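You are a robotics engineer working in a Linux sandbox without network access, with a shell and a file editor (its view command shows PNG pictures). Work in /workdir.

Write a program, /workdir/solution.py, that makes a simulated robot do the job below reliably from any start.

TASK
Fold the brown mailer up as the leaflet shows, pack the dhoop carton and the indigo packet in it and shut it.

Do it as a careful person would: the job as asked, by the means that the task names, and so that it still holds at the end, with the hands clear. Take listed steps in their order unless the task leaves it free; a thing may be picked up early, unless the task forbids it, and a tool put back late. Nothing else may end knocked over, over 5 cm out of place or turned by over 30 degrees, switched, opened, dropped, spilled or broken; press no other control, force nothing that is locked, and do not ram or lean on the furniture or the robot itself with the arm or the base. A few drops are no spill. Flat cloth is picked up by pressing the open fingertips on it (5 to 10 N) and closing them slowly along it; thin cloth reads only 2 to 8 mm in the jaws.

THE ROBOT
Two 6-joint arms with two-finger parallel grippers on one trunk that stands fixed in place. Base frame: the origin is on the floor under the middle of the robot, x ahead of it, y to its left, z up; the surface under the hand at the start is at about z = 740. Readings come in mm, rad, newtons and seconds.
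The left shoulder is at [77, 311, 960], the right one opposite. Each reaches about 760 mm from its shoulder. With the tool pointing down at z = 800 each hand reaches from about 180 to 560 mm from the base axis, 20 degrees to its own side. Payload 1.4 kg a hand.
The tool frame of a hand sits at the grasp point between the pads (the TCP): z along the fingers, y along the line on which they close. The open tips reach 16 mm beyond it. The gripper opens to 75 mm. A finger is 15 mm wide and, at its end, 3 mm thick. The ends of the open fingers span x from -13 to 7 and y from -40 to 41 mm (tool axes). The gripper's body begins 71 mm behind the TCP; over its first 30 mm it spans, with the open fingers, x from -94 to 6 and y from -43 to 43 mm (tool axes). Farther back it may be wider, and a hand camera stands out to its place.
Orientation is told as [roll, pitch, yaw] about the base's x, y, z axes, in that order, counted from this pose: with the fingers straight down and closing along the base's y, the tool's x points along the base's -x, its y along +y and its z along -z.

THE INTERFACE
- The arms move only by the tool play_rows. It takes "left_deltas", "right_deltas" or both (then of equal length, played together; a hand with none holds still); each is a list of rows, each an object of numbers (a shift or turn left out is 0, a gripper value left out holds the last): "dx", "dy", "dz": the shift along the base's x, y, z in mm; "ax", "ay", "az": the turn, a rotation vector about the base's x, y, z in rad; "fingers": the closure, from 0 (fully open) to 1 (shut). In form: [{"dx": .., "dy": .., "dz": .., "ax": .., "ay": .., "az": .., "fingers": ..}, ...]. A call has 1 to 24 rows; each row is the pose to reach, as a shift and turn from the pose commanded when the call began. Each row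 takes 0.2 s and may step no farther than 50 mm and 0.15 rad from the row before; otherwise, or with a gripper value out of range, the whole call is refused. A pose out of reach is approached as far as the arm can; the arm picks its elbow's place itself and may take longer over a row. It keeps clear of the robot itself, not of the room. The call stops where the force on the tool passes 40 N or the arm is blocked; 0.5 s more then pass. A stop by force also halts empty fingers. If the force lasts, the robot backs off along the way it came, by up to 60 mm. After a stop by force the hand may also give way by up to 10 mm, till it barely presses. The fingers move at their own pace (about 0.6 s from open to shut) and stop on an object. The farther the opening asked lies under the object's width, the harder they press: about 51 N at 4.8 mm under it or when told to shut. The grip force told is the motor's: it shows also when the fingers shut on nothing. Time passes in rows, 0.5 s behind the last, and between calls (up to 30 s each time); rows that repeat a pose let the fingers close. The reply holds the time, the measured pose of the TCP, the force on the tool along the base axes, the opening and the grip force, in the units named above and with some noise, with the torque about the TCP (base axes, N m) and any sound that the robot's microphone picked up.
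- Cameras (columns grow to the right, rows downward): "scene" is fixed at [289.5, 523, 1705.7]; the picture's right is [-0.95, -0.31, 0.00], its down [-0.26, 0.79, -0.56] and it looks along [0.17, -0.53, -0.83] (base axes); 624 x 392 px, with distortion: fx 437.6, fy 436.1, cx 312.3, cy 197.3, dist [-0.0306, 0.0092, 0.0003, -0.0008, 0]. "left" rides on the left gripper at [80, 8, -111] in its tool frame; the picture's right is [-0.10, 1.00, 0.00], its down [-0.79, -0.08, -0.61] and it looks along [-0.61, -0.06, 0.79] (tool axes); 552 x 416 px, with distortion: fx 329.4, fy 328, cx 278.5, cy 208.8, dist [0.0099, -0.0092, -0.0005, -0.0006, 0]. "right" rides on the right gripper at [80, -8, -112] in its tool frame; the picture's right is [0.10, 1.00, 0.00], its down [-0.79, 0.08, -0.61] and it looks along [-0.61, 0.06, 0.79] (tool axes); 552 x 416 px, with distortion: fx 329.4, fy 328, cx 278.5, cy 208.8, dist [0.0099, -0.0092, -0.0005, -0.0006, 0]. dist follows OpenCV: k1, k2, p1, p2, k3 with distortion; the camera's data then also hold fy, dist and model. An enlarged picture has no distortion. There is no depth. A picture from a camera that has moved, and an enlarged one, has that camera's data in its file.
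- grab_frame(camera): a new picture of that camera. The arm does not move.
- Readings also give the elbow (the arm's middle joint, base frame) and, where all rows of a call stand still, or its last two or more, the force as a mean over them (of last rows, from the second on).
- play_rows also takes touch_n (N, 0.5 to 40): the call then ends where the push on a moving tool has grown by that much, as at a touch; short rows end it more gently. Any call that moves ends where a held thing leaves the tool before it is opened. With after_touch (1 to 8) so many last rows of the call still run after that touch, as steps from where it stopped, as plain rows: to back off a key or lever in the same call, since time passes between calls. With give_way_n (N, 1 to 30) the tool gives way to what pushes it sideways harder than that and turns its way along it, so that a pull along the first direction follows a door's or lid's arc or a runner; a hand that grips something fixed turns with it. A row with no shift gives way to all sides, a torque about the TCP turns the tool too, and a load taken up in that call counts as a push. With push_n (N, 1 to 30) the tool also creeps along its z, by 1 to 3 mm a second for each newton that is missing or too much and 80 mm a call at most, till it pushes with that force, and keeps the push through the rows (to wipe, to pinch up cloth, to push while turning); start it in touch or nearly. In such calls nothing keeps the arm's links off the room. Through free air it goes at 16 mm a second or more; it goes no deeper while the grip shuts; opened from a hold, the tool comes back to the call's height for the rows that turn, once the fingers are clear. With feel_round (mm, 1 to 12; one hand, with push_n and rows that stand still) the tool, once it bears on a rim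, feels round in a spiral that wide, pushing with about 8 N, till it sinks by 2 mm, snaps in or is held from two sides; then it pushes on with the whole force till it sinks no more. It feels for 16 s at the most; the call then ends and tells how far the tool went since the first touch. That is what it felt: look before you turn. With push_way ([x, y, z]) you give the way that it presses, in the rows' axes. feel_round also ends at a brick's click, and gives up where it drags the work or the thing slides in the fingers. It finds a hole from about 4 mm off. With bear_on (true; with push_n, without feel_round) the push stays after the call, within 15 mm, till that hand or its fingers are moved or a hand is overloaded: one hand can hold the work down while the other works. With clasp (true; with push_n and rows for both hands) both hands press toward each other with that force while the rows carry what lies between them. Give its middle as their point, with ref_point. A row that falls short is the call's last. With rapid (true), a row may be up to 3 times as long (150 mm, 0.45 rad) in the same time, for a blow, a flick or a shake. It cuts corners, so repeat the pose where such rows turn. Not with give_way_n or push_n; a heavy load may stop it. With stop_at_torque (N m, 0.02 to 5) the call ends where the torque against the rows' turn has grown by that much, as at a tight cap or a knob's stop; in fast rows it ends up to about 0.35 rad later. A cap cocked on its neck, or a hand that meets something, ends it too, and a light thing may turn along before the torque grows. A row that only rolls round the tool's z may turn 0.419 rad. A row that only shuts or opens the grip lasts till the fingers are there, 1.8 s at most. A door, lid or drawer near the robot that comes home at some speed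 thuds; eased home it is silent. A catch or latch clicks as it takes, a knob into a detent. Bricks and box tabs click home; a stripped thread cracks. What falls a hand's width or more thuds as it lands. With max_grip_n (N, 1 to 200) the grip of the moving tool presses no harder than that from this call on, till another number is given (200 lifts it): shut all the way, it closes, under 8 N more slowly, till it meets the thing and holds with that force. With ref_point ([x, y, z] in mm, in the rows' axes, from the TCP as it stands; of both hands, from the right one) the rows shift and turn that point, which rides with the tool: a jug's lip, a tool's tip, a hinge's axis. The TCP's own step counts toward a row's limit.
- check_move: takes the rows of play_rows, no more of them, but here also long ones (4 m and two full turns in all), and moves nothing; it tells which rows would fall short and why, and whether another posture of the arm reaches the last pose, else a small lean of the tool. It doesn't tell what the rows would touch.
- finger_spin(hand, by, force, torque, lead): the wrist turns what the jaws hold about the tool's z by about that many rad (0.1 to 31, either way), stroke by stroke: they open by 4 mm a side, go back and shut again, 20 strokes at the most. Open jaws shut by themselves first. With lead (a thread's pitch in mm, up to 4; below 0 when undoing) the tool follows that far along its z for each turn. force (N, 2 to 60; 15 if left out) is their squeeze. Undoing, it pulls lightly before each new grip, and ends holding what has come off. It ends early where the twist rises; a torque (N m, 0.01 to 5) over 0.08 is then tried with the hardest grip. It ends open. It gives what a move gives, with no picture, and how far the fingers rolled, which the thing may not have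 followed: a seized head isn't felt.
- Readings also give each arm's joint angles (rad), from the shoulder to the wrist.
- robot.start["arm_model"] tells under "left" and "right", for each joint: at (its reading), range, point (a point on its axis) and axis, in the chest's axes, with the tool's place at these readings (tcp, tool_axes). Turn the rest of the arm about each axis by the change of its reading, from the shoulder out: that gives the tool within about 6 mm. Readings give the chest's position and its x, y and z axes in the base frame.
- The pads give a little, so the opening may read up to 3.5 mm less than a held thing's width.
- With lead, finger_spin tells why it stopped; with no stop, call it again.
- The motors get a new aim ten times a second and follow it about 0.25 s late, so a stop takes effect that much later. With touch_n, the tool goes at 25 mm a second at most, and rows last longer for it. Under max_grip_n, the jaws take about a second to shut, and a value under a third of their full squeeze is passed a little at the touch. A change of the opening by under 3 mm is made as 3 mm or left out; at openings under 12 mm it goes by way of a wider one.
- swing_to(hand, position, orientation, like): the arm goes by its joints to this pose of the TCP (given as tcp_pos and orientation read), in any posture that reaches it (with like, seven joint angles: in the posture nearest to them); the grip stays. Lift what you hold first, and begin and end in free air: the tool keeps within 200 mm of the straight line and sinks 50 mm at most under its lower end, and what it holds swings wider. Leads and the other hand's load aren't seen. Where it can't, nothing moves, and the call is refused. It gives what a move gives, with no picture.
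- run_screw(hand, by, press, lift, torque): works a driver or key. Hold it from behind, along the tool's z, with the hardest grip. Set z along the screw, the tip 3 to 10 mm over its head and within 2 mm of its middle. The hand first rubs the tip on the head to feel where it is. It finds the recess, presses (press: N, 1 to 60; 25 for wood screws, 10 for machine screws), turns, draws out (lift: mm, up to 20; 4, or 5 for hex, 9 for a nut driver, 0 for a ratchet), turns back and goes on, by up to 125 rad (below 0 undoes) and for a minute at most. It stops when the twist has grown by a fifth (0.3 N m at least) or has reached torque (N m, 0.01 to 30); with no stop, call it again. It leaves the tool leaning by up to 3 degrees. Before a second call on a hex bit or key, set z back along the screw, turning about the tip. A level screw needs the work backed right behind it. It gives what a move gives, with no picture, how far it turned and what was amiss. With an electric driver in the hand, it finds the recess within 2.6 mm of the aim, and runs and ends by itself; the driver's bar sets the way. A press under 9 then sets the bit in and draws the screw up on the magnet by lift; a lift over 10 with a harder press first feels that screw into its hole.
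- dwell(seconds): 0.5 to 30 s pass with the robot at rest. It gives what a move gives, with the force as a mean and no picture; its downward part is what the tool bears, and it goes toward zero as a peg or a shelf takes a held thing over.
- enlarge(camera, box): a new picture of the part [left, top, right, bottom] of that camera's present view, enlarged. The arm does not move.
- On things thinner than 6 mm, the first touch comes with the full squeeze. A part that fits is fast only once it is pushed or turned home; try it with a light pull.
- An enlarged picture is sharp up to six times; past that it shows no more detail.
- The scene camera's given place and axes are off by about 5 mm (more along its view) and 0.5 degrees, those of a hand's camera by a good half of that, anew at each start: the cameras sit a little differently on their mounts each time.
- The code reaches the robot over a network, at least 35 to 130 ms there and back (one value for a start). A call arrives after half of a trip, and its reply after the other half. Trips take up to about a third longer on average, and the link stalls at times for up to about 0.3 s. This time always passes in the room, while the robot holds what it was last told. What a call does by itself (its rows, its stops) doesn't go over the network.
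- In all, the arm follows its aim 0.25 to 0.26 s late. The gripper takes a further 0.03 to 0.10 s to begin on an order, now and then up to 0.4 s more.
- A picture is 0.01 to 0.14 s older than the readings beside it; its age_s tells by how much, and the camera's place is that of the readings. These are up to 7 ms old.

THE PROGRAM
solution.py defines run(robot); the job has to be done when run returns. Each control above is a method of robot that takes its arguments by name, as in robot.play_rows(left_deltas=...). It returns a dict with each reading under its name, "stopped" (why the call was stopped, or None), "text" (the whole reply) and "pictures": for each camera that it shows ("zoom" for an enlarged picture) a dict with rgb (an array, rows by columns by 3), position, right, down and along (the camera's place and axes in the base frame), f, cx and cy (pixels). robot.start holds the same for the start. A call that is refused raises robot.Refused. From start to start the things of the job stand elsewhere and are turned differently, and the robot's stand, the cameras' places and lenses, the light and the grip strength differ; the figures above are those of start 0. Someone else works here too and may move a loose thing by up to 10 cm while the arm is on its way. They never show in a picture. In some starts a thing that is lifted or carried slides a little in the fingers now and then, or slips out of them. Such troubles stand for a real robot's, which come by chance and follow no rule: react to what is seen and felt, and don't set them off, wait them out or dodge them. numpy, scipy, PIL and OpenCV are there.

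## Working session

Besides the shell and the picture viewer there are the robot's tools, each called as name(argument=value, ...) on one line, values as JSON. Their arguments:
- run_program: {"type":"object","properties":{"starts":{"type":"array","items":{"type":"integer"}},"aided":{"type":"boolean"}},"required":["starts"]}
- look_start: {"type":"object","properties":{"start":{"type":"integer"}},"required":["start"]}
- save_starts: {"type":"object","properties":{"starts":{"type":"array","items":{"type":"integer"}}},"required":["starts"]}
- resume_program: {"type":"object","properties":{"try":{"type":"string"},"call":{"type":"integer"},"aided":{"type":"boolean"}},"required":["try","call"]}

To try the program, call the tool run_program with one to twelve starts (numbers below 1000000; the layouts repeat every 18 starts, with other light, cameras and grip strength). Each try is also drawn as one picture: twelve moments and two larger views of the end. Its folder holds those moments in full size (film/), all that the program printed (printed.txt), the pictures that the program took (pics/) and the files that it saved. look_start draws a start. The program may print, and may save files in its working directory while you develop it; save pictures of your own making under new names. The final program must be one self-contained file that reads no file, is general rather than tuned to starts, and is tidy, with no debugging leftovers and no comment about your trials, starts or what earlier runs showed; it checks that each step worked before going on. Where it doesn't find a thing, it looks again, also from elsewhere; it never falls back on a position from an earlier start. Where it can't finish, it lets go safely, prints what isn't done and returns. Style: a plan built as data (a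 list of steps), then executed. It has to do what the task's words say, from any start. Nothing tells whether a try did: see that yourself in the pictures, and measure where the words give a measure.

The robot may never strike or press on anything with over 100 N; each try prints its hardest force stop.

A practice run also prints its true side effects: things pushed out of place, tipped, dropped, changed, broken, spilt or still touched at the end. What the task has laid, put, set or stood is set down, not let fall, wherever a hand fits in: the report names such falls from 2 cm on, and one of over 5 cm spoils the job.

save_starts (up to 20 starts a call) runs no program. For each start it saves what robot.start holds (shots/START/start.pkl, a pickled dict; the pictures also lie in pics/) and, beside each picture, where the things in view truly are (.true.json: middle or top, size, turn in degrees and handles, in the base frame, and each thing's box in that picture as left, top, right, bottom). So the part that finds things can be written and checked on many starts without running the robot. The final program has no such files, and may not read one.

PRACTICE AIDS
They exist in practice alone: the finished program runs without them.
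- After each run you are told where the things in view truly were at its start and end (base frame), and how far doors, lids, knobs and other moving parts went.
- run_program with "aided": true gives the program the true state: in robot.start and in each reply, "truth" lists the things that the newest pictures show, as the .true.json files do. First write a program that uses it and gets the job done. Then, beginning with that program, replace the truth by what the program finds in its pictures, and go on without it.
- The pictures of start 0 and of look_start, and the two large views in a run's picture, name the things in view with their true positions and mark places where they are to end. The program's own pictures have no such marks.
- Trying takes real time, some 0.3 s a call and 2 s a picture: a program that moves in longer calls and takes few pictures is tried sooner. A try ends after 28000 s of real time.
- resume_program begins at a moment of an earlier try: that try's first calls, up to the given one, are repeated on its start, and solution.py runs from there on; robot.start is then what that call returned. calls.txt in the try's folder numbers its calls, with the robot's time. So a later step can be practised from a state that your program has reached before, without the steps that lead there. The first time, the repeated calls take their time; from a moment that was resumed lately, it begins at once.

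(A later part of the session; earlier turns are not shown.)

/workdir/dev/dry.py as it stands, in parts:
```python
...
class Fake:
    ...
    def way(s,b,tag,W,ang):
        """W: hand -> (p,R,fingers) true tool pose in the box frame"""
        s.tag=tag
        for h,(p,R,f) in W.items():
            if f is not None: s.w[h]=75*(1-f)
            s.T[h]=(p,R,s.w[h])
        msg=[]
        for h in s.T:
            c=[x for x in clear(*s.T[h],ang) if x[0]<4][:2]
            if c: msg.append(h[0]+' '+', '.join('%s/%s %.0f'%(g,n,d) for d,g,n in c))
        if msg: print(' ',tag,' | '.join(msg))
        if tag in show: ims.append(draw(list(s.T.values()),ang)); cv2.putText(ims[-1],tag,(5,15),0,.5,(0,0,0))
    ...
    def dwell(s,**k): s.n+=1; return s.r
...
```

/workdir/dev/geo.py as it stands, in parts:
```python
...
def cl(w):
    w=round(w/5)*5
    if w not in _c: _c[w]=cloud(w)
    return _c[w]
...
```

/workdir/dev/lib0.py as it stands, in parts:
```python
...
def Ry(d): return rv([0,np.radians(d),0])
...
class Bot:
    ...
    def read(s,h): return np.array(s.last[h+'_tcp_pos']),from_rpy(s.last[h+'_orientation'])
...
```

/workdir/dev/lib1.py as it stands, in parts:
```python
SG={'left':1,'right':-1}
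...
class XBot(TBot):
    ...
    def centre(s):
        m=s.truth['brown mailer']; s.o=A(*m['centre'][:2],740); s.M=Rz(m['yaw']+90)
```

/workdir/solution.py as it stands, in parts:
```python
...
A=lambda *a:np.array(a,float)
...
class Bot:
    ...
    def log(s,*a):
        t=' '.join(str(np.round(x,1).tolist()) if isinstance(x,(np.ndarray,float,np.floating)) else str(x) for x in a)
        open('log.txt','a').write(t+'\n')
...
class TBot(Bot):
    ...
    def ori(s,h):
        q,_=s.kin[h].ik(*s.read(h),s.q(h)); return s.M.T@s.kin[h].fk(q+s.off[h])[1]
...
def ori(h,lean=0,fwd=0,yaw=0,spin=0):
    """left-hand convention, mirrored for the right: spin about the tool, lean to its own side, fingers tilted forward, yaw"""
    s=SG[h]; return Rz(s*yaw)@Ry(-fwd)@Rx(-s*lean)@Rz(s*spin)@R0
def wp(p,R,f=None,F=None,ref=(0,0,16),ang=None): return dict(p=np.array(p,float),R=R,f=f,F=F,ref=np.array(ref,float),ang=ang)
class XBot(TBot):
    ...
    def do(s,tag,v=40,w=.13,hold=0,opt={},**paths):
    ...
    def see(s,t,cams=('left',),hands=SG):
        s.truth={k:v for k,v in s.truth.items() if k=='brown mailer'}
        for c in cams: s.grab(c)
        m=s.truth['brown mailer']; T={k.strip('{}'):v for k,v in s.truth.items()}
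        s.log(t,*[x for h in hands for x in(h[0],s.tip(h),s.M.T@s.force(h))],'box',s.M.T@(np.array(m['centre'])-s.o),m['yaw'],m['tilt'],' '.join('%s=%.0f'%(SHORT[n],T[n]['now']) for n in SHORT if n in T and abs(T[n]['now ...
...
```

run_program(starts=[5], aided=true)

```text
start 5: the program ran to its end; ended at 38 s after 26 calls; force stops 0; side effects: none; picture: runs/020_start5/film.png
truly, at the start (base frame, mm): brown mailer middle [393.0, 37.0, 741.0], turned -84.0 degrees; dhoop carton middle [391.0, 367.0, 749.0], turned 173.0 degrees; brown mailer inside top [397.0, 37.0, 743.0], turned -84.0 degrees; indigo packet middle [427.0, -303.0, 751.0], turned -109.0 degrees; brown mailer left wall top middle [376.0, 198.0, 741.0], turned to 0.0 degrees (shut 90.0, open 0.0); brown mailer left inner wall middle [373.0, 233.0, 741.0], turned to 0.0 degrees (shut 90.0, open 0.0); brown mailer left outer wall middle [380.0, 162.0, 741.0], turned to -0.0 degrees (shut 90.0, open 0.0); brown mailer left front ear middle [294.0, 142.0, 741.0], turned to -0.0 degrees (shut 90.0, open 0.0); brown mailer right front ear middle [317.0, -86.0, 741.0], turned to -0.0 degrees (shut 90.0, open 0.0); brown mailer left back ear middle [468.0, 160.0, 741.0], turned to 0.0 degrees (shut 90.0, open 0.0); brown mailer front wall middle [304.0, 28.0, 741.0], turned to 0.0 degrees (shut 90.0, open 0.0); brown mailer right outer wall middle [406.0, -88.0, 741.0], turned to -0.0 degrees (shut 90.0, open 0.0); brown mailer right wall top middle [409.0, -124.0, 741.0], turned to 0.0 degrees (shut 90.0, open 0.0); brown mailer right inner wall middle [413.0, -159.0, 741.0], turned to 0.0 degrees (shut 90.0, open 0.0); brown mailer back wall middle [481.0, 46.0, 741.0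], turned to -0.0 degrees (shut 90.0, open 0.0); brown mailer left lid wing middle [558.0, 161.0, 741.0], turned to 0.0 degrees (shut 90.0, open 0.0)
truly, at the end (base frame, mm): brown mailer middle [378.0, 23.0, 742.0], turned -86.0 degrees; dhoop carton middle [391.0, 367.0, 749.0], turned 173.0 degrees; brown mailer inside top [382.0, 23.0, 743.0], turned -86.0 degrees; indigo packet middle [427.0, -303.0, 751.0], turned -109.0 degrees; brown mailer left inner wall middle [364.0, 219.0, 748.0], turned to 9.9 degrees (shut 90.0, open 0.0); brown mailer right inner wall middle [391.0, -173.0, 746.0], turned to 6.6 degrees (shut 90.0, open 0.0); brown mailer left wall top middle [367.0, 185.0, 742.0], turned to 2.0 degrees (shut 90.0, open 0.0); brown mailer right wall top middle [389.0, -138.0, 742.0], turned to 1.9 degrees (shut 90.0, open 0.0); brown mailer left outer wall middle [369.0, 149.0, 742.0], turned to -0.1 degrees (shut 90.0, open 0.0); brown mailer right outer wall middle [387.0, -102.0, 742.0], turned to -0.1 degrees (shut 90.0, open 0.0); brown mailer left back ear middle [457.0, 144.0, 742.0], turned to 0.0 degrees (shut 90.0, open 0.0); brown mailer right front ear middle [298.0, -98.0, 742.0], turned to 0.3 degrees (shut 90.0, open 0.0); brown mailer right back ear middle [473.0, -86.0, 742.0], turned to 0.3 degrees (shut 90.0, open 0.0); brown mailer left front ear middle [283.0, 132.0, 742.0], turned to 0.0 degrees (shut 90.0, open 0.0); brown mailer left lid wing middle [547.0, 141.0, 742.0], turned to 0.4 degrees (shut 90.0, open 0.0); brown mailer right lid wing middle [561.0, -70.0, 742.0], turned to 0.2 degrees (shut 90.0, open 0.0)
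truly, parts that move: brown mailer left wall top turns from 90 (shut) to 0 (open) degrees: 0 at the start, 0 to 16.7 on the way, 2 at the end; brown mailer left inner wall turns from 90 (shut) to 0 (open) degrees: 0 at the start, 0 to 30.1 on the way, 9.9 at the end; brown mailer left outer wall turns from 90 (shut) to 0 (open) degrees: -0 at the start, -0.1 to -0 on the way, -0.1 at the end; brown mailer left front ear turns from 90 (shut) to 0 (open) degrees: -0 at the start, -0 to -0 on the way, 0 at the end; brown mailer right front ear turns from 90 (shut) to 0 (open) degrees: -0 at the start, -0 to 0.3 on the way, 0.3 at the end; brown mailer left back ear turns from 90 (shut) to 0 (open) degrees: 0 at the start, 0 to 0 on the way, 0 at the end; brown mailer front wall turns from 90 (shut) to 0 (open) degrees: 0 at the start, 0 to 0 on the way, 0 at the end; brown mailer right outer wall turns from 90 (shut) to 0 (open) degrees: -0 at the start, -0.1 to 0.3 on the way, -0.1 at the end
```

```bash
cd /workdir && ./lg
```

```text
/workdir/runs/020_start5
pressed r [-1.0, -0.4, 7.1] [0.2, 0.6, 13.8] box [0.0, 0.0, 1.0] -84.0 0 
dragged r [-2.0, -5.5, 7.2] [3.3, 5.8, 8.1] box [-1.1, -0.9, 1.0] -84.0 0 
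dragged r [-3.4, -16.3, 7.1] [2.4, 5.2, 8.3] box [-1.9, -8.8, 1.0] -84.0 0 
left r [3.3, -248.6, 201.7] [-3.8, -0.4, -3.1] box [-3.1, -10.7, 2.0] -84.0 0 
wing in l [176.5, 119.2, 4.9] [-1.7, 7.2, 4.0] r [184.9, -139.7, 8.0] [1.6, -10.7, 3.9] box [-5.1, -10.5, 2.0] -86.0 0 
wing up l [161.3, 100.0, 21.5] [4.6, -1.6, -2.0] r [159.6, -92.3, 21.1] [1.0, 0.5, -0.8] box [-11.1, -0.8, 2.0] -86.0 0 
wing off l [184.2, 170.1, 114.9] [-2.4, 1.0, -2.1] r [185.7, -168.3, 116.7] [-1.4, -0.8, -1.0] box [-11.1, -0.8, 2.0] -86.0 0 
side in l [-0.9, 225.7, 0.7] [0.4, 8.8, 2.4] r [-3.2, -222.3, 2.5] [0.8, -9.2, 2.3] box [0.0, 0.0, 2.0] -86.0 0 
side up l [-1.9, 206.1, 48.7] [0.2, 5.7, 3.0] r [-6.4, -209.0, 44.9] [2.2, -5.6, 1.4] box [-2.1, -0.9, 1.0] -86.0 0 lt=17 li=30 rt=17 ri=24
side off l [-0.1, 257.0, 116.4] [-0.4, 0.3, -1.6] r [-2.8, -255.8, 117.4] [-0.4, 0.2, -1.6] box [-2.1, -0.9, 2.0] -86.0 0 lt=2 li=10 rt=2 ri=7
26 38.3 s grab_frame
```

```bash
cd /workdir
cat > dev/e10.py <<'E'
def run(robot):
    b=XBot(robot,5,(393,37),-84)
    b.do('park',left=[wp((-100,300,200),ori('left',spin=-90),.7)])
    H=ori('right',30,0,0,-90); hp=A(10,-5,6)
    b.do('hold',right=[wp(hp+A(0,0,100),H,1),wp(hp+A(0,0,5),H)])
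    b.do('hold',right=[wp(hp,H),wp(hp,H,F=(-3,0,-25))],hold=1,v=15)
    def P(th,r,N=0,Fp=0,Fz=0,lean=18,v=45,z=0):
        t=np.radians(th); d=A(-np.cos(t),0,np.sin(t)); n=A(np.sin(t),0,np.cos(t))
        return wp(A(-56.4,v,z)+r*d,ori('left',15,lean,0,-90),.7,-N*d+Fp*n+A(0,0,Fz),(0,-12,16),{'front wall':th})
    b.do('a',left=[P(0,78,z=100),P(0,78,z=8)])
    b.do('b',left=[P(0,76,Fz=-3),P(0,65,2,Fz=-3),P(0,65,9,Fz=-2)],hold=1,v=8); b.see('in')
    last=0
    for th in(8,16,25,35,50,65,80,95,110):
        b.do('c%d_'%th,left=[P(t,65,8 if th<55 else 3,min(t/4,3.5)) for t in np.linspace(last,th,4)[1:]],hold=1,v=8); b.see('th%d'%th); last=th
    b.do('d',left=[P(90,55),P(70,60),P(70,90)],hold=1,v=10); b.see('off')
    b.r.dwell(seconds=10); b.see('wait')
E
./mk e10 b2 c110_2
```

```text
calls 28
```

View /tmp/a.png

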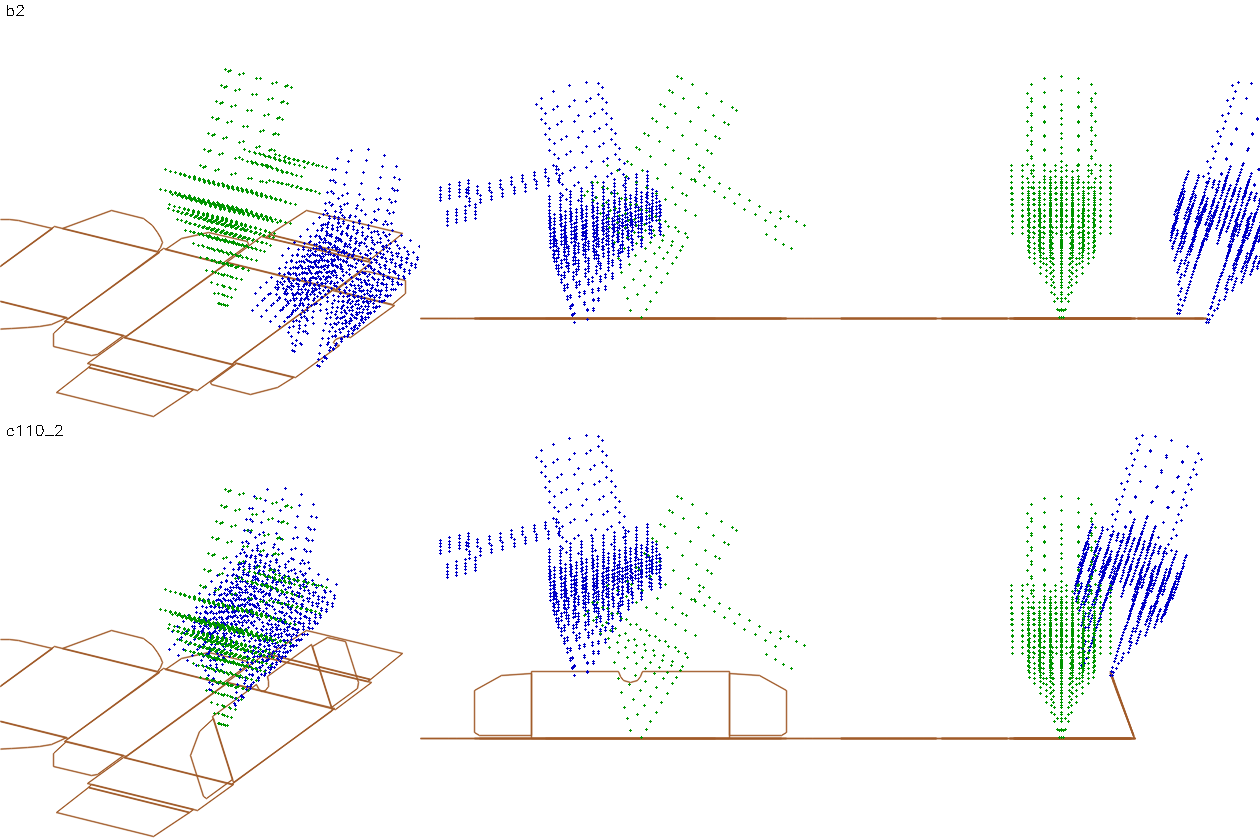

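```bash
cd /workdir && python3 - <<'E'
s=open('dev/dry.py').read()
s=s.replace("        if msg: print","""        if len(s.T)==2:
            from scipy.spatial import cKDTree
            P=[cl(w)[0]@R.T+p for p,R,w in s.T.values()]; d=cKDTree(P[0]).query(P[1])[0].min()
            if d<25: msg.append('hands %.0f'%d)
        if msg: print""")
open('dev/dry.py','w').write(s)
E
sed -i "s/H=ori('right',30,0,0,-90); hp=A(10,-5,6)/H=ori('right',42,-5,0,-90); hp=A(10,-20,8)/; s/lean=18,v=45/lean=18,v=60/; s/ori('left',15,lean/ori('left',8+th*.2,lean/" dev/e10.py; ./mk e10
```

```text
calls 28
```

run_program(starts=[5], aided=true)

```text
start 5: the program ran to its end; ended at 43 s after 28 calls; force stops 0; side effects: order box is still touched; picture: runs/021_start5/film.png
truly, at the start (base frame, mm): brown mailer middle [393.0, 37.0, 741.0], turned -84.0 degrees; dhoop carton middle [391.0, 367.0, 749.0], turned 173.0 degrees; brown mailer inside top [397.0, 37.0, 743.0], turned -84.0 degrees; indigo packet middle [427.0, -303.0, 751.0], turned -109.0 degrees; brown mailer left wall top middle [376.0, 198.0, 741.0], turned to 0.0 degrees (shut 90.0, open 0.0); brown mailer left inner wall middle [373.0, 233.0, 741.0], turned to 0.0 degrees (shut 90.0, open 0.0); brown mailer left outer wall middle [380.0, 162.0, 741.0], turned to -0.0 degrees (shut 90.0, open 0.0); brown mailer left front ear middle [294.0, 142.0, 741.0], turned to -0.0 degrees (shut 90.0, open 0.0); brown mailer right front ear middle [317.0, -86.0, 741.0], turned to -0.0 degrees (shut 90.0, open 0.0); brown mailer left back ear middle [468.0, 160.0, 741.0], turned to 0.0 degrees (shut 90.0, open 0.0); brown mailer front wall middle [304.0, 28.0, 741.0], turned to 0.0 degrees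 (shut 90.0, open 0.0); brown mailer right outer wall middle [406.0, -88.0, 741.0], turned to -0.0 degrees (shut 90.0, open 0.0); brown mailer right wall top middle [409.0, -124.0, 741.0], turned to 0.0 degrees (shut 90.0, open 0.0); brown mailer right inner wall middle [413.0, -159.0, 741.0], turned to 0.0 degrees (shut 90.0, open 0.0); brown mailer back wall middle [481.0, 46.0, 741.0], turned to -0.0 degrees (shut 90.0, open 0.0); brown mailer left lid wing middle [558.0, 161.0, 741.0], turned to 0.0 degrees (shut 90.0, open 0.0)
truly, at the end (base frame, mm): brown mailer middle [398.0, 36.0, 741.0], turned -87.0 degrees; dhoop carton middle [391.0, 367.0, 749.0], turned 173.0 degrees; brown mailer inside top [402.0, 36.0, 743.0], turned -87.0 degrees; indigo packet middle [427.0, -303.0, 751.0], turned -109.0 degrees; brown mailer right outer wall middle [404.0, -90.0, 742.0], turned to 0.0 degrees (shut 90.0, open 0.0); brown mailer back wall middle [487.0, 41.0, 741.0], turned to 0.0 degrees (shut 90.0, open 0.0); brown mailer front wall middle [309.0, 31.0, 742.0], turned to 0.0 degrees (shut 90.0, open 0.0); brown mailer left front ear middle [304.0, 146.0, 742.0], turned to 0.0 degrees (shut 90.0, open 0.0); brown mailer right back ear middle [491.0, -74.0, 742.0], turned to 0.1 degrees (shut 90.0, open 0.0); brown mailer right front ear middle [316.0, -83.0, 742.0], turned to 0.0 degrees (shut 90.0, open 0.0); brown mailer right wall top middle [406.0, -125.0, 742.0], turned to -0.0 degrees (shut 90.0, open 0.0); brown mailer left outer wall middle [391.0, 162.0, 742.0], turned to 0.1 degrees (shut 90.0, open 0.0); brown mailer right inner wall middle [408.0, -161.0, 742.0], turned to -0.0 degrees (shut 90.0, open 0.0); brown mailer left wall top middle [389.0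, 198.0, 742.0], turned to -0.0 degrees (shut 90.0, open 0.0); brown mailer left back ear middle [479.0, 156.0, 742.0], turned to 0.0 degrees (shut 90.0, open 0.0); brown mailer lid middle [574.0, 46.0, 742.0], turned to 0.0 degrees (shut 90.0, open 0.0)
truly, parts that move: brown mailer left wall top turns from 90 (shut) to 0 (open) degrees: 0 at the start, 0 to 0 on the way, -0 at the end; brown mailer left inner wall turns from 90 (shut) to 0 (open) degrees: 0 at the start, 0 to 0 on the way, 0 at the end; brown mailer left outer wall turns from 90 (shut) to 0 (open) degrees: -0 at the start, -0 to 0.1 on the way, 0.1 at the end; brown mailer left front ear turns from 90 (shut) to 0 (open) degrees: -0 at the start, -0 to -0 on the way, 0 at the end; brown mailer right front ear turns from 90 (shut) to 0 (open) degrees: -0 at the start, -0 to -0 on the way, 0 at the end; brown mailer left back ear turns from 90 (shut) to 0 (open) degrees: 0 at the start, 0 to 0 on the way, 0 at the end; brown mailer front wall turns from 90 (shut) to 0 (open) degrees: 0 at the start, 0 to 4.6 on the way, 0 at the end; brown mailer right outer wall turns from 90 (shut) to 0 (open) degrees: -0 at the start, -0 to -0 on the way, 0 at the end
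```

```bash
cd /workdir && ./lg
```

```text
/workdir/runs/021_start5
in l [-114.8, 65.4, 3.8] [-6.4, -3.2, 0.4] r [3.5, -29.6, 1.7] [1.4, -1.3, 25.5] box [3.9, -1.4, 1.0] -87.0 0 
th8 l [-114.2, 65.4, 9.2] [-6.4, -0.9, -1.7] r [3.5, -29.6, 1.7] [0.3, -0.6, 26.1] box [3.9, -1.4, 1.0] -87.0 0 F=5
th16 l [-74.1, 50.3, 37.9] [0.1, 0.5, -1.0] r [3.5, -29.7, 1.7] [2.2, -0.7, 26.2] box [4.9, -1.5, 1.0] -87.0 0 
th25 l [-65.9, 51.1, 49.0] [1.3, -0.8, -0.5] r [3.5, -29.7, 1.7] [2.4, -0.4, 25.4] box [4.9, -1.5, 1.0] -87.0 0 
th35 l [-63.4, 54.0, 56.9] [0.2, -1.1, -1.2] r [3.5, -29.7, 1.7] [0.8, -0.8, 26.0] box [4.9, -1.5, 1.0] -87.0 0 
th50 l [-62.0, 62.3, 60.7] [0.6, 0.6, -2.0] r [3.5, -29.7, 1.7] [0.8, -0.2, 26.3] box [4.9, -1.5, 1.0] -87.0 0 
th65 l [-59.3, 60.0, 66.9] [-0.2, -0.6, -0.8] r [3.5, -29.7, 1.7] [2.0, -1.0, 24.9] box [4.9, -1.5, 1.0] -87.0 0 
th80 l [-48.2, 65.1, 68.1] [-0.6, -0.2, 0.0] r [3.5, -29.6, 1.7] [1.3, -0.3, 25.0] box [4.9, -1.5, 1.0] -87.0 0 
th95 l [-39.8, 68.6, 64.4] [0.6, -1.1, -0.8] r [3.5, -29.6, 1.7] [2.1, -1.5, 25.5] box [4.9, -1.5, 1.0] -87.0 0 
th110 l [-32.8, 71.7, 54.6] [-1.9, 0.3, 0.0] r [3.5, -29.6, 1.7] [1.9, -0.3, 25.4] box [4.9, -1.5, 1.0] -87.0 0 
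off l [-88.4, 60.8, 82.3] [0.5, -0.5, -0.9] r [3.5, -29.6, 1.7] [1.9, -0.3, 25.5] box [4.9, -1.5, 1.0] -87.0 0 
wait l [-88.4, 60.8, 82.3] [0.5, -0.5, -0.9] r [3.5, -29.6, 1.7] [1.9, -0.3, 25.5] box [4.9, -1.5, 1.0] -87.0 0 
28 42.7 s grab_frame
```

```bash
cd /workdir
cat >> dev/lib1.py <<'E'
def side_clasp(b,th,N=9,u=0,v=8):
    def P(h,v,z,a,Fv=0,Fz=0,ang=None): return wp((u,v*SG[h],z),ori(h,a),0,(0,-Fv*SG[h],Fz),(0,38*SG[h],16),ang)
    v0,L=161,65.5; e=v0+L
    b.do('ca',**{h:[P(h,e+14,100,15),P(h,e+14,8,15)] for h in SG})
    b.do('cb',**{h:[P(h,e+12,0,15,0,-4),P(h,e,0,15,2,-4),P(h,e,0,15,N,-4)] for h in SG},hold=1,v=8); b.see('clasped')
    def Q(h,d):
        t=np.radians(d); g=np.radians(d-min(d/2,20))
        return P(h,v0+L*np.cos(t),L*np.sin(t),15+d*.2,N*np.cos(g),-N*np.sin(g),{h+' wall top':d/2,h+' inner wall':d/2})
    b.do('cc',**{h:[Q(h,d) for d in np.linspace(0,th,8)[1:]] for h in SG},hold=1,v=v*2); b.see('up')
    t=np.radians(th)
    b.do('cd',**{h:[P(h,v0+L*np.cos(t),L*np.sin(t),25),P(h,e+15,L*np.sin(t)+5,25,ang={h+' wall top':th/2-22,h+' inner wall':th/2-22}),P(h,e+30,120,25)] for h in SG},v=20); b.see('off',('left','right'))
def chain(b,h): return {n:b.truth[k]['now'] for n in(h+' outer wall',h+' wall top',h+' inner wall') for k in(n,'{%s}'%n) if k in b.truth}
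E
cat > dev/e11.py <<'E'
def run(robot):
    b=XBot(robot,5,(393,37),-84)
    side_clasp(b,75); b.centre()
    a={h:sum(chain(b,h).values()) if not b.dry else 30 for h in SG}; b.log(a)
    def G(h,th,r,f,F=None,el=None):
        t=np.radians(th); return wp((0,SG[h]*(162+r*np.cos(t)),1.5+r*np.sin(t)),ori(h,90-(el or th)),f,F,ang={h+' wall top':th/2,h+' inner wall':th/2})
    b.do('g',**{h:[G(h,a[h],95,.62,el=max(a[h],30)),G(h,a[h],35,.62,el=max(a[h],30))] for h in SG},v=25,hold=1)
    b.do('g',**{h:[G(h,max(a[h],30),35,1)] for h in SG}); b.see('grip'); b.log(b.last['left_width'],b.last['right_width'])
    last=35
    for th in(90,130):
        b.do('r',**{h:[G(h,t,35,1,(0,0,-3)) for t in np.linspace(last,th,6)] for h in SG},hold=1); b.see('at %d'%th); last=th
        b.do('o',**{h:[G(h,th-25,35,1),G(h,th-25,35,.2)] for h in SG},hold=1); b.see('open',('left','right'))
        b.r.dwell(seconds=10); b.see('wait',('left','right'))
        b.do('o',**{h:[G(h,th-35,35,1)] for h in SG},hold=1); last=th-35
E
./mk e11
```

```text
IK right 24.6 [0.0, -139.5, 28.3] [40.1, 78.2, 34.4, 88.0, 122.2, 41.5]
  g0 l fing+/left inner wall -1 | r fing+/right inner wall -1
  r0 l fing+/left inner wall -1 | r fing+/right inner wall -1
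  r1 l fing+/left inner wall -1 | r fing+/right inner wall -1
  r2 l fing+/left inner wall -1 | r fing+/right inner wall -1
  r3 l fing+/left inner wall -1 | r fing+/right inner wall -1
  r4 l fing+/left inner wall -1 | r fing+/right inner wall -1
  r5 l fing+/left inner wall -0 | r fing+/right inner wall -0
  o0 l fing+/left inner wall -1 | r fing+/right inner wall -1
  o0 l fing+/left inner wall -1 | r fing+/right inner wall -1
  r0 l fing+/left inner wall -1 | r fing+/right inner wall -1
  r1 l fing+/left inner wall -1 | r fing+/right inner wall -1
  r2 l fing+/left inner wall -1 | r fing+/right inner wall -1
  r3 l fing+/left inner wall 0 | r fing+/right inner wall 0
  r4 l fing+/left inner wall 1 | r fing+/right inner wall 1
  r5 l fing+/left inner wall 2 | r fing+/right inner wall 2 | hands 5
call 21 r5 arms -57 ik 1 body 108 lim 0 (8, 8) rj4
  o0 l fing+/left inner wall 0 | r fing+/right inner wall 0
call 23 o1 arms -45 ik 0 body 128 lim 10 (8, 8) rj4
  o0 l fing+/left inner wall -0 | r fing+/right inner wall -0
calls 29
```

```bash
cd /workdir && sed -i "s/for th in(90,130)/for th in(80,108)/" dev/e11.py && ./mk e11 | grep -v 'fing+'
```

```text
calls 29
```

run_program(starts=[5], aided=true)

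```text
start 5: the program ran to its end; ended at 49 s after 29 calls; force stops 0; side effects: order box right inner is still touched; order box left inner is still touched; picture: runs/022_start5/film.png
truly, at the start (base frame, mm): brown mailer middle [393.0, 37.0, 741.0], turned -84.0 degrees; dhoop carton middle [391.0, 367.0, 749.0], turned 173.0 degrees; brown mailer inside top [397.0, 37.0, 743.0], turned -84.0 degrees; indigo packet middle [427.0, -303.0, 751.0], turned -109.0 degrees; brown mailer left wall top middle [376.0, 198.0, 741.0], turned to 0.0 degrees (shut 90.0, open 0.0); brown mailer left inner wall middle [373.0, 233.0, 741.0], turned to 0.0 degrees (shut 90.0, open 0.0); brown mailer left outer wall middle [380.0, 162.0, 741.0], turned to -0.0 degrees (shut 90.0, open 0.0); brown mailer left front ear middle [294.0, 142.0, 741.0], turned to -0.0 degrees (shut 90.0, open 0.0); brown mailer right front ear middle [317.0, -86.0, 741.0], turned to -0.0 degrees (shut 90.0, open 0.0); brown mailer left back ear middle [468.0, 160.0, 741.0], turned to 0.0 degrees (shut 90.0, open 0.0); brown mailer front wall middle [304.0, 28.0, 741.0], turned to 0.0 degrees (shut 90.0, open 0.0); brown mailer right outer wall middle [406.0, -88.0, 741.0], turned to -0.0 degrees (shut 90.0, open 0.0); brown mailer right wall top middle [409.0, -124.0, 741.0], turned to 0.0 degrees (shut 90.0, open 0.0); brown mailer right inner wall middle [413.0, -159.0, 741.0], turned to 0.0 degrees (shut 90.0, open 0.0); brown mailer back wall middle [481.0, 46.0, 741.0], turned to -0.0 degrees (shut 90.0, open 0.0); brown mailer left lid wing middle [558.0, 161.0, 741.0], turned to 0.0 degrees (shut 90.0, open 0.0)
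truly, at the end (base frame, mm): brown mailer middle [392.0, 33.0, 742.0], turned -84.0 degrees; dhoop carton middle [391.0, 367.0, 749.0], turned 173.0 degrees; brown mailer inside top [396.0, 33.0, 743.0], turned -84.0 degrees; indigo packet middle [423.0, -267.0, 751.0], turned -110.0 degrees; brown mailer left inner wall middle [374.0, 206.0, 776.0], turned to 66.2 degrees (shut 90.0, open 0.0); brown mailer right inner wall middle [409.0, -141.0, 774.0], turned to 67.4 degrees (shut 90.0, open 0.0); brown mailer right wall top middle [408.0, -128.0, 744.0], turned to 4.3 degrees (shut 90.0, open 0.0); brown mailer left wall top middle [375.0, 193.0, 745.0], turned to 4.5 degrees (shut 90.0, open 0.0); brown mailer right outer wall middle [404.0, -93.0, 742.0], turned to 1.4 degrees (shut 90.0, open 0.0); brown mailer left outer wall middle [379.0, 158.0, 743.0], turned to 2.5 degrees (shut 90.0, open 0.0); brown mailer right front ear middle [316.0, -91.0, 742.0], turned to 0.8 degrees (shut 90.0, open 0.0); brown mailer left back ear middle [467.0, 156.0, 742.0], turned to 0.0 degrees (shut 90.0, open 0.0); brown mailer left front ear middle [293.0, 138.0, 742.0], turned to 0.0 degrees (shut 90.0, open 0.0); brown mailer right back ear middle [490.0, -73.0, 742.0], turned to 0.6 degrees (shut 90.0, open 0.0); brown mailer left lid wing middle [556.0, 156.0, 742.0], turned to 0.0 degrees (shut 90.0, open 0.0); brown mailer front wall middle [303.0, 23.0, 742.0], turned to 0.2 degrees (shut 90.0, open 0.0)
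truly, parts that move: brown mailer left wall top turns from 90 (shut) to 0 (open) degrees: 0 at the start, 0 to 11 on the way, 4.5 at the end; brown mailer left inner wall turns from 90 (shut) to 0 (open) degrees: 0 at the start, 0 to 96.7 on the way, 66.2 at the end; brown mailer left outer wall turns from 90 (shut) to 0 (open) degrees: -0 at the start, -0 to 4.2 on the way, 2.5 at the end; brown mailer left front ear turns from 90 (shut) to 0 (open) degrees: -0 at the start, -0 to -0 on the way, 0 at the end; brown mailer right front ear turns from 90 (shut) to 0 (open) degrees: -0 at the start, -0 to 0.8 on the way, 0.8 at the end; brown mailer left back ear turns from 90 (shut) to 0 (open) degrees: 0 at the start, 0 to 0 on the way, 0 at the end; brown mailer front wall turns from 90 (shut) to 0 (open) degrees: 0 at the start, 0 to 0.2 on the way, 0.2 at the end; brown mailer right outer wall turns from 90 (shut) to 0 (open) degrees: -0 at the start, -0.1 to 1.9 on the way, 1.4 at the end
```

```bash
cd /workdir && ./lg
```

```text
/workdir/runs/022_start5
clasped l [-1.3, 229.3, 0.5] [0.3, 10.7, 4.5] r [-3.9, -217.5, 2.5] [-1.7, -9.4, 4.5] box [0.4, 4.0, 2.0] -84.0 0 
up l [-4.6, 189.1, 58.7] [3.2, 6.3, 4.9] r [-7.0, -202.9, 50.3] [2.8, -8.3, 5.0] box [-3.2, -1.7, 2.0] -84.0 0 lt=6 li=61 rt=12 ri=36
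off l [1.6, 257.1, 116.5] [-0.9, -0.6, -1.1] r [-0.3, -257.0, 115.9] [-1.3, 0.2, -1.2] box [-2.3, -2.8, 2.0] -84.0 0 li=30 rt=-1 ri=18
{'left': 30.0, 'right': 16.5}
grip l [0.4, 193.9, 20.1] [-2.0, -0.1, 0.9] r [1.4, -195.1, 25.3] [6.0, -4.1, 0.4] box [0.7, 7.0, 2.0] -85.0 1 lo=3 li=27 rfe=1 rt=2 ri=26
2.1 2.1
at 80 l [-0.3, 176.8, 30.8] [-0.5, 2.0, 0.4] r [2.9, -163.9, 48.8] [-4.2, -1.8, 7.4] box [-0.2, 8.1, 2.0] -84.0 1 lo=2 lt=11 li=68 rfe=1 rt=5 ri=73
open l [0.4, 183.8, 31.0] [-0.6, -0.5, 0.8] r [-0.6, -180.9, 31.1] [0.5, 0.3, 0.3] box [-0.1, 9.1, 2.0] -84.0 0 lo=1 lt=2 li=35 rfe=1 rt=1 ri=35
wait l [0.4, 183.8, 31.0] [-0.6, -0.5, 0.8] r [-0.6, -180.9, 31.1] [0.5, 0.3, 0.3] box [-0.1, 9.1, 2.0] -84.0 0 lo=1 lt=2 li=35 rfe=1 rt=1 ri=35
at 108 l [-0.4, 156.5, 31.2] [-2.2, 2.9, 1.3] r [1.5, -152.2, 36.7] [-2.1, -1.3, 2.3] box [1.0, -0.1, 2.0] -84.0 1 lo=1 lt=11 li=97 rfe=1 rt=9 ri=98
open l [-2.4, 168.1, 33.6] [-0.3, -0.2, -0.3] r [-2.8, -168.3, 32.5] [1.8, 0.5, -0.7] box [0.0, 0.0, 2.0] -84.0 0 lo=2 lt=2 li=55 rfe=1 rt=1 ri=52
wait l [-2.4, 168.1, 33.6] [-0.3, -0.2, -0.3] r [-2.8, -168.3, 32.5] [1.8, 0.5, -0.7] box [0.0, 0.0, 2.0] -84.0 0 lo=2 lt=2 li=55 rfe=1 rt=1 ri=52
29 49.1 s play_rows
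```

```bash
cd /workdir
cat > dev/e12.py <<'E'
def run(robot):
    b=XBot(robot,5,(392,33),-84,{'left inner wall':70,'right inner wall':70})
    def G(h,th,r,f,F=None,el=None,dv=0):
        t=np.radians(th); return wp((0,SG[h]*(165+dv+r*np.cos(t)),1.5+r*np.sin(t)),ori(h,90-(el or th)),f,F,ang={h+' inner wall':th})
    def P(h,th,r,Fp=0,lean=20,off=0):
        t=np.radians(th); n=A(0,-np.sin(t)*SG[h],np.cos(t)); return wp(A(0,SG[h]*(165+r*np.cos(t)),1.5+r*np.sin(t))-n*(4+off),ori(h,lean),1,Fp*n,ang={h+' inner wall':th})
    b.do('o',right=[G('right',60,35,1),G('right',60,35,.4),G('right',60,110,.4),P('right',35,95),P('right',35,50,lean=50)],hold=1)
    b.do('o',left=[G('left',70,35,1,(0,0,-6))])
    last=35
    for th in(135,175):
        b.do('p',right=[P('right',t,50,1.5,lean=np.interp(t,[35,90,135],[50,45,10])) for t in np.linspace(last,th,8)[1:]],hold=1,v=20); b.see('at %d'%th,('right',))
        b.do('q',right=[P('right',t,50,0,lean=np.interp(t,[35,90,135],[50,45,10])) for t in np.linspace(th,50,6)[1:]],hold=1,v=25); b.see('rel',('right',)); last=50
    b.do('o',left=[G('left',40,35,1,(0,0,-1)),G('left',25,35,1,el=25)],hold=1); b.see('rev',('left',))
    b.do('o',left=[G('left',40,35,1),G('left',40,35,.3),G('left',40,120,.3,el=60)],hold=1); b.see('rel',('left',))
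    b.do('o',left=[wp((0,190,100),ori('left',-10),1),wp((0,200,40),ori('left',-10),1),wp((0,215,4),ori('left',-10),1,(0,0,-4))],hold=1,v=20); b.see('flat',('left',))
    b.do('o',left=[wp((0,200,40),ori('left',-10),1),wp((0,200,130),ori('left',0),0)],hold=1,v=20); b.see('rel',('left',))
E
./mk e12 | grep -v 'fing+'
```

```text
calls 18
```

resume_program(try="runs/022_start5", call=29, aided=true)

```text
start 5: the program ran to its end; ended at 76 s after 18 calls; force stops 0; side effects: none; picture: runs/023_start5/film.png
truly, at the start (base frame, mm): brown mailer middle [393.0, 37.0, 741.0], turned -84.0 degrees; dhoop carton middle [391.0, 367.0, 749.0], turned 173.0 degrees; brown mailer inside top [397.0, 37.0, 743.0], turned -84.0 degrees; indigo packet middle [427.0, -303.0, 751.0], turned -109.0 degrees; brown mailer left wall top middle [376.0, 198.0, 741.0], turned to 0.0 degrees (shut 90.0, open 0.0); brown mailer left inner wall middle [373.0, 233.0, 741.0], turned to 0.0 degrees (shut 90.0, open 0.0); brown mailer left outer wall middle [380.0, 162.0, 741.0], turned to -0.0 degrees (shut 90.0, open 0.0); brown mailer left front ear middle [294.0, 142.0, 741.0], turned to -0.0 degrees (shut 90.0, open 0.0); brown mailer right front ear middle [317.0, -86.0, 741.0], turned to -0.0 degrees (shut 90.0, open 0.0); brown mailer left back ear middle [468.0, 160.0, 741.0], turned to 0.0 degrees (shut 90.0, open 0.0); brown mailer front wall middle [304.0, 28.0, 741.0], turned to 0.0 degrees (shut 90.0, open 0.0); brown mailer right outer wall middle [406.0, -88.0, 741.0], turned to -0.0 degrees (shut 90.0, open 0.0); brown mailer right wall top middle [409.0, -124.0, 741.0], turned to 0.0 degrees (shut 90.0, open 0.0); brown mailer right inner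 wall middle [413.0, -159.0, 741.0], turned to 0.0 degrees (shut 90.0, open 0.0); brown mailer back wall middle [481.0, 46.0, 741.0], turned to -0.0 degrees (shut 90.0, open 0.0); brown mailer left lid wing middle [558.0, 161.0, 741.0], turned to 0.0 degrees (shut 90.0, open 0.0)
truly, at the end (base frame, mm): brown mailer middle [397.0, 36.0, 742.0], turned -83.0 degrees; dhoop carton middle [391.0, 367.0, 749.0], turned 173.0 degrees; brown mailer inside top [401.0, 37.0, 743.0], turned -83.0 degrees; indigo packet middle [423.0, -267.0, 751.0], turned -110.0 degrees; brown mailer right inner wall middle [416.0, -133.0, 774.0], turned to 78.7 degrees (shut 90.0, open 0.0); brown mailer right wall top middle [415.0, -125.0, 742.0], turned to 1.4 degrees (shut 90.0, open 0.0); brown mailer right outer wall middle [411.0, -89.0, 742.0], turned to 0.7 degrees (shut 90.0, open 0.0); brown mailer left inner wall middle [375.0, 230.0, 754.0], turned to 23.9 degrees (shut 90.0, open 0.0); brown mailer right front ear middle [323.0, -88.0, 742.0], turned to 0.8 degrees (shut 90.0, open 0.0); brown mailer left wall top middle [378.0, 197.0, 742.0], turned to -1.4 degrees (shut 90.0, open 0.0); brown mailer right back ear middle [497.0, -68.0, 742.0], turned to 0.6 degrees (shut 90.0, open 0.0); brown mailer left outer wall middle [383.0, 161.0, 742.0], turned to 0.1 degrees (shut 90.0, open 0.0); brown mailer left back ear middle [471.0, 161.0, 742.0], turned to 0.1 degrees (shut 90.0, open 0.0); brown mailer left front ear middle [297.0, 141.0, 742.0], turned to 0.5 degrees (shut 90.0, open 0.0); brown mailer right lid wing middle [585.0, -49.0, 742.0], turned to 0.6 degrees (shut 90.0, open 0.0); brown mailer front wall middle [309.0, 26.0, 742.0], turned to 0.3 degrees (shut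 90.0, open 0.0)
truly, parts that move: brown mailer left wall top turns from 90 (shut) to 0 (open) degrees: 0 at the start, -5.1 to 11 on the way, -1.4 at the end; brown mailer left inner wall turns from 90 (shut) to 0 (open) degrees: 0 at the start, 0 to 96.7 on the way, 23.9 at the end; brown mailer left outer wall turns from 90 (shut) to 0 (open) degrees: -0 at the start, -1.7 to 4.2 on the way, 0.1 at the end; brown mailer left front ear turns from 90 (shut) to 0 (open) degrees: -0 at the start, -0 to 0.5 on the way, 0.5 at the end; brown mailer right front ear turns from 90 (shut) to 0 (open) degrees: -0 at the start, -0 to 0.8 on the way, 0.8 at the end; brown mailer left back ear turns from 90 (shut) to 0 (open) degrees: 0 at the start, 0 to 0.1 on the way, 0.1 at the end; brown mailer front wall turns from 90 (shut) to 0 (open) degrees: 0 at the start, 0 to 0.3 on the way, 0.3 at the end; brown mailer right outer wall turns from 90 (shut) to 0 (open) degrees: -0 at the start, -0.1 to 3.6 on the way, 0.7 at the end
```

```bash
cd /workdir && ./lg
```

```text
/workdir/runs/023_start5
at 135 l [-2.1, 182.3, 29.2] [-0.1, -0.9, 2.3] r [1.3, -134.7, 42.4] [-3.0, -2.8, 0.8] box [-0.5, 5.1, 2.0] -84.0 0 lt=4 li=68 rfe=1 ro=4 rt=10 ri=112
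rel l [-2.2, 182.9, 29.2] [0.4, -0.7, 2.9] r [2.2, -200.0, 40.1] [-2.8, 0.7, 0.4] box [-0.4, 6.1, 2.0] -84.0 0 lt=4 li=68 rfe=1 ro=1 rt=1 ri=56
at 175 l [-2.3, 183.0, 29.2] [0.1, -0.7, 1.9] r [2.7, -119.2, 17.4] [-0.2, -0.4, 2.4] box [-0.4, 6.1, 2.0] -84.0 0 lt=3 li=68 rfe=1 rt=9 ri=153
rel l [-2.4, 183.0, 29.2] [0.4, -0.3, 1.5] r [1.7, -200.4, 40.2] [-1.2, 0.2, 1.7] box [-0.4, 6.1, 2.0] -84.0 0 lt=3 li=68 rfe=1 ro=1 rt=1 ri=79
rev l [-0.3, 195.5, 17.8] [-2.6, -2.1, 1.2] r [1.9, -200.4, 40.2] [-1.5, 1.0, 0.9] box [4.2, 1.6, 3.0] -84.0 1 lt=-2 li=27 rfe=1 rt=1 ri=79
rel l [0.2, 254.7, 80.1] [3.0, -0.6, -1.0] r [1.9, -200.4, 40.2] [-2.0, 1.7, 0.2] box [5.3, 2.5, 2.0] -83.0 0 lt=-1 li=38 rfe=1 rt=1 ri=79
flat l [1.7, 211.5, 3.6] [0.5, -2.4, 2.0] r [2.0, -200.4, 40.2] [-0.3, 0.7, 0.1] box [5.3, 2.5, 3.0] -83.0 1 lo=-2 lt=-5 li=6 rfe=1 rt=1 ri=79
rel l [1.9, 198.2, 128.2] [0.4, -0.6, -0.9] r [2.0, -200.4, 40.2] [-1.6, 1.1, -0.4] box [5.3, 2.5, 2.0] -83.0 0 lt=-1 li=24 rfe=1 rt=1 ri=79
47 76.2 s grab_frame
```

```bash
cd /workdir
cat > dev/e13.py <<'E'
def run(robot):
    b=XBot(robot,5,(392,33),-84,{'left inner wall':70,'right inner wall':70})
    def G(h,f,ph=0,tilt=0,F=None,u=0,th=75,r=30,dz=0):
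        t=np.radians(th); p=A(u,SG[h]*(165+r*np.cos(t)),1.5+r*np.sin(t)); R=ori(h,90-th)@Ry(-tilt)
        c=A(-56.4*np.sign(ph),0,1.5); T=Ry(-ph)
        return wp(c+T@(p-c)+A(0,0,dz),T@R,f,F)
    both=lambda *L:{h:[G(h,*a,**k) for a,k in L] for h in SG}
    b.do('o',**both(((.6,),{}),((.6,0,25),{})),hold=1)
    b.do('o',**both(((1,0,25),{})))
    for ph in(-25,-55):
        b.do('u',**both(*[((1,p,25,(0,0,-3)),{}) for p in np.linspace(ph+25,ph,4)]),hold=1); b.see('up %d'%ph,('left','scene'))
    b.do('u',**both(*[((1,p,25,(0,0,-1)),{}) for p in np.linspace(-55,0,6)]),hold=1); b.see('level',('scene',))
    b.do('o',**both(((.6,0,25),{}),((.6,0,-10),{})),hold=1)
    b.do('o',**both(((1,0,-10),{})))
    for ph in(30,60):
        b.do('d',**both(*[((1,p,-10,(0,0,-4)),{}) for p in np.linspace(ph-30,ph,4)]),hold=1); b.see('down %d'%ph,('left','scene'))
    b.r.dwell(seconds=30); b.see('held',('scene',))
    b.do('d',**both(*[((1,p,-10,(0,0,-1)),{}) for p in np.linspace(60,0,6)]),hold=1)
    b.do('o',**both(((.4,0,-10),{}),((.4,0,0),dict(r=130))),hold=1); b.see('free',('left','scene'))
E
./mk e13 | grep  'call\|IK'
```

```text
IK right 42.1 [38.8, -172.8, 62.4] [14.5, 85.4, 8.7, 88.0, 73.5, 14.8]
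IK left 19.7 [47.8, 172.8, 64.3] [3.6, 69.5, 45.7, 88.0, 71.9, 15.2]
IK right 82.1 [47.8, -172.8, 64.3] [14.0, 86.5, 8.7, 88.0, 72.5, 14.2]
IK left 19.7 [47.8, 172.8, 64.3] [3.6, 69.5, 45.7, 88.0, 71.9, 15.2]
IK right 82.1 [47.8, -172.8, 64.3] [14.0, 86.5, 8.7, 88.0, 72.5, 14.2]
call 9 u5 arms 310 ik 0 body 63 lim 2 (3, 3) lj4
call 16 d3 arms 315 ik 0 body -26 lim 2 (3, 9) lj3
call 21 d5 arms 300 ik 0 body -13 lim 3 (0, 9) lj3
calls 24
```

```bash
cd /workdir && sed -i "s/+A(0,0,dz),T@R/+A(ph*(1.1 if ph<0 else .9),0,dz),T@R/; s/,25)/,33)/g; s/,25,(/,33,(/g" dev/e13.py && ./mk e13 | grep  'call\|IK'
```

```text
calls 24
```

resume_program(try="runs/022_start5", call=29, aided=true)

```text
start 5: the program ran to its end; ended at 104 s after 24 calls; force stops 0; side effects: none; picture: runs/024_start5/film.png
truly, at the start (base frame, mm): brown mailer middle [393.0, 37.0, 741.0], turned -84.0 degrees; dhoop carton middle [391.0, 367.0, 749.0], turned 173.0 degrees; brown mailer inside top [397.0, 37.0, 743.0], turned -84.0 degrees; indigo packet middle [427.0, -303.0, 751.0], turned -109.0 degrees; brown mailer left wall top middle [376.0, 198.0, 741.0], turned to 0.0 degrees (shut 90.0, open 0.0); brown mailer left inner wall middle [373.0, 233.0, 741.0], turned to 0.0 degrees (shut 90.0, open 0.0); brown mailer left outer wall middle [380.0, 162.0, 741.0], turned to -0.0 degrees (shut 90.0, open 0.0); brown mailer left front ear middle [294.0, 142.0, 741.0], turned to -0.0 degrees (shut 90.0, open 0.0); brown mailer right front ear middle [317.0, -86.0, 741.0], turned to -0.0 degrees (shut 90.0, open 0.0); brown mailer left back ear middle [468.0, 160.0, 741.0], turned to 0.0 degrees (shut 90.0, open 0.0); brown mailer front wall middle [304.0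, 28.0, 741.0], turned to 0.0 degrees (shut 90.0, open 0.0); brown mailer right outer wall middle [406.0, -88.0, 741.0], turned to -0.0 degrees (shut 90.0, open 0.0); brown mailer right wall top middle [409.0, -124.0, 741.0], turned to 0.0 degrees (shut 90.0, open 0.0); brown mailer right inner wall middle [413.0, -159.0, 741.0], turned to 0.0 degrees (shut 90.0, open 0.0); brown mailer back wall middle [481.0, 46.0, 741.0], turned to -0.0 degrees (shut 90.0, open 0.0); brown mailer left lid wing middle [558.0, 161.0, 741.0], turned to 0.0 degrees (shut 90.0, open 0.0)
truly, at the end (base frame, mm): brown mailer middle [396.0, 32.0, 755.0], turned -81.0 degrees; dhoop carton middle [391.0, 367.0, 749.0], turned 173.0 degrees; brown mailer inside top [400.0, 33.0, 756.0], turned -81.0 degrees; indigo packet middle [423.0, -267.0, 751.0], turned -110.0 degrees; brown mailer left inner wall middle [374.0, 216.0, 781.0], turned to 48.1 degrees (shut 90.0, open 0.0); brown mailer right inner wall middle [430.0, -150.0, 781.0], turned to 49.1 degrees (shut 90.0, open 0.0); brown mailer left wall top middle [371.0, 192.0, 756.0], turned to 1.3 degrees (shut 90.0, open 0.0); brown mailer right wall top middle [421.0, -128.0, 757.0], turned to 1.3 degrees (shut 90.0, open 0.0); brown mailer left outer wall middle [377.0, 157.0, 756.0], turned to 1.0 degrees (shut 90.0, open 0.0); brown mailer right front ear middle [332.0, -94.0, 785.0], turned to 0.8 degrees (shut 90.0, open 0.0); brown mailer right outer wall middle [415.0, -92.0, 756.0], turned to 1.1 degrees (shut 90.0, open 0.0); brown mailer left front ear middle [297.0, 133.0, 784.0], turned to 0.0 degrees (shut 90.0, open 0.0); brown mailer left back ear middle [463.0, 159.0, 742.0], turned to 0.0 degrees (shut 90.0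, open 0.0); brown mailer right back ear middle [498.0, -69.0, 743.0], turned to 1.4 degrees (shut 90.0, open 0.0); brown mailer left lid wing middle [552.0, 163.0, 745.0], turned to 0.0 degrees (shut 90.0, open 0.0); brown mailer front wall middle [314.0, 20.0, 785.0], turned to 16.4 degrees (shut 90.0, open 0.0)
truly, parts that move: brown mailer left wall top turns from 90 (shut) to 0 (open) degrees: 0 at the start, 0 to 5.4 on the way, 1.3 at the end; brown mailer left inner wall turns from 90 (shut) to 0 (open) degrees: 0 at the start, 0 to 82.7 on the way, 48.1 at the end; brown mailer left outer wall turns from 90 (shut) to 0 (open) degrees: -0 at the start, -13 to 4.5 on the way, 1 at the end; brown mailer left front ear turns from 90 (shut) to 0 (open) degrees: -0 at the start, -0 to -0 on the way, 0 at the end; brown mailer right front ear turns from 90 (shut) to 0 (open) degrees: -0 at the start, -0 to 0.8 on the way, 0.8 at the end; brown mailer left back ear turns from 90 (shut) to 0 (open) degrees: 0 at the start, 0 to 0 on the way, 0 at the end; brown mailer front wall turns from 90 (shut) to 0 (open) degrees: 0 at the start, 0 to 32.6 on the way, 16.4 at the end; brown mailer right outer wall turns from 90 (shut) to 0 (open) degrees: -0 at the start, -6.8 to 1.4 on the way, 1.1 at the end
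```

```bash
cd /workdir && ./lg
```

```text
/workdir/runs/024_start5
up -25 l [-2.5, 172.1, 51.6] [1.9, -1.7, 0.8] r [-2.7, -172.6, 51.9] [-1.4, 0.8, 1.5] box [-23.3, -1.6, 33.0] -85.0 23 lt=5 li=71 rfe=1 ro=-3 rt=4 ri=74
up -55 l [1.2, 172.3, 58.6] [-3.4, 0.7, 2.1] r [0.4, -172.7, 60.9] [-2.3, -0.6, 0.8] box [-22.3, -1.7, 53.0] -85.0 51 lo=-2 lt=5 li=72 rfe=1 ro=-6 rt=4 ri=76
level l [-1.1, 171.1, 30.1] [0.5, -0.4, 2.8] r [-1.4, -171.4, 31.5] [1.3, -0.9, 0.3] box [-14.2, -1.5, 2.0] -85.0 1 lo=1 lt=4 li=69 rfe=1 rt=4 ri=70
down 30 l [-4.8, 171.8, 48.3] [3.5, -1.5, -0.1] r [-4.4, -169.6, 47.1] [0.0, 1.2, -0.5] box [2.2, 1.8, 27.0] -81.0 13 B=15 lo=4 lt=4 li=66 rfe=1 rt=4 ri=71
down 60 l [-12.6, 169.0, 55.5] [-0.4, -0.6, 5.7] r [-14.7, -169.5, 52.8] [-1.0, -0.2, -3.8] box [-7.1, -0.3, 51.0] -81.0 42 F=32 lo=-13 lt=2 li=83 rfe=1 ro=-7 rt=4 ri=79
held l [-12.6, 169.0, 55.5] [-0.4, -0.6, 5.7] r [-14.7, -169.5, 52.8] [-1.0, -0.2, -3.8] box [-7.2, -1.3, 49.0] -81.0 42 F=33 lo=-12 lt=2 li=81 rfe=1 ro=-6 rt=4 ri=78
free l [1.6, 197.2, 128.1] [1.0, -0.5, 0.2] r [5.4, -198.1, 129.1] [1.7, -1.2, -0.2] box [3.9, -1.4, 15.0] -81.0 14 F=16 lo=1 lt=1 li=48 rfe=1 rbe=1 ro=1 rt=1 ri=49
53 103.7 s grab_frame
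```

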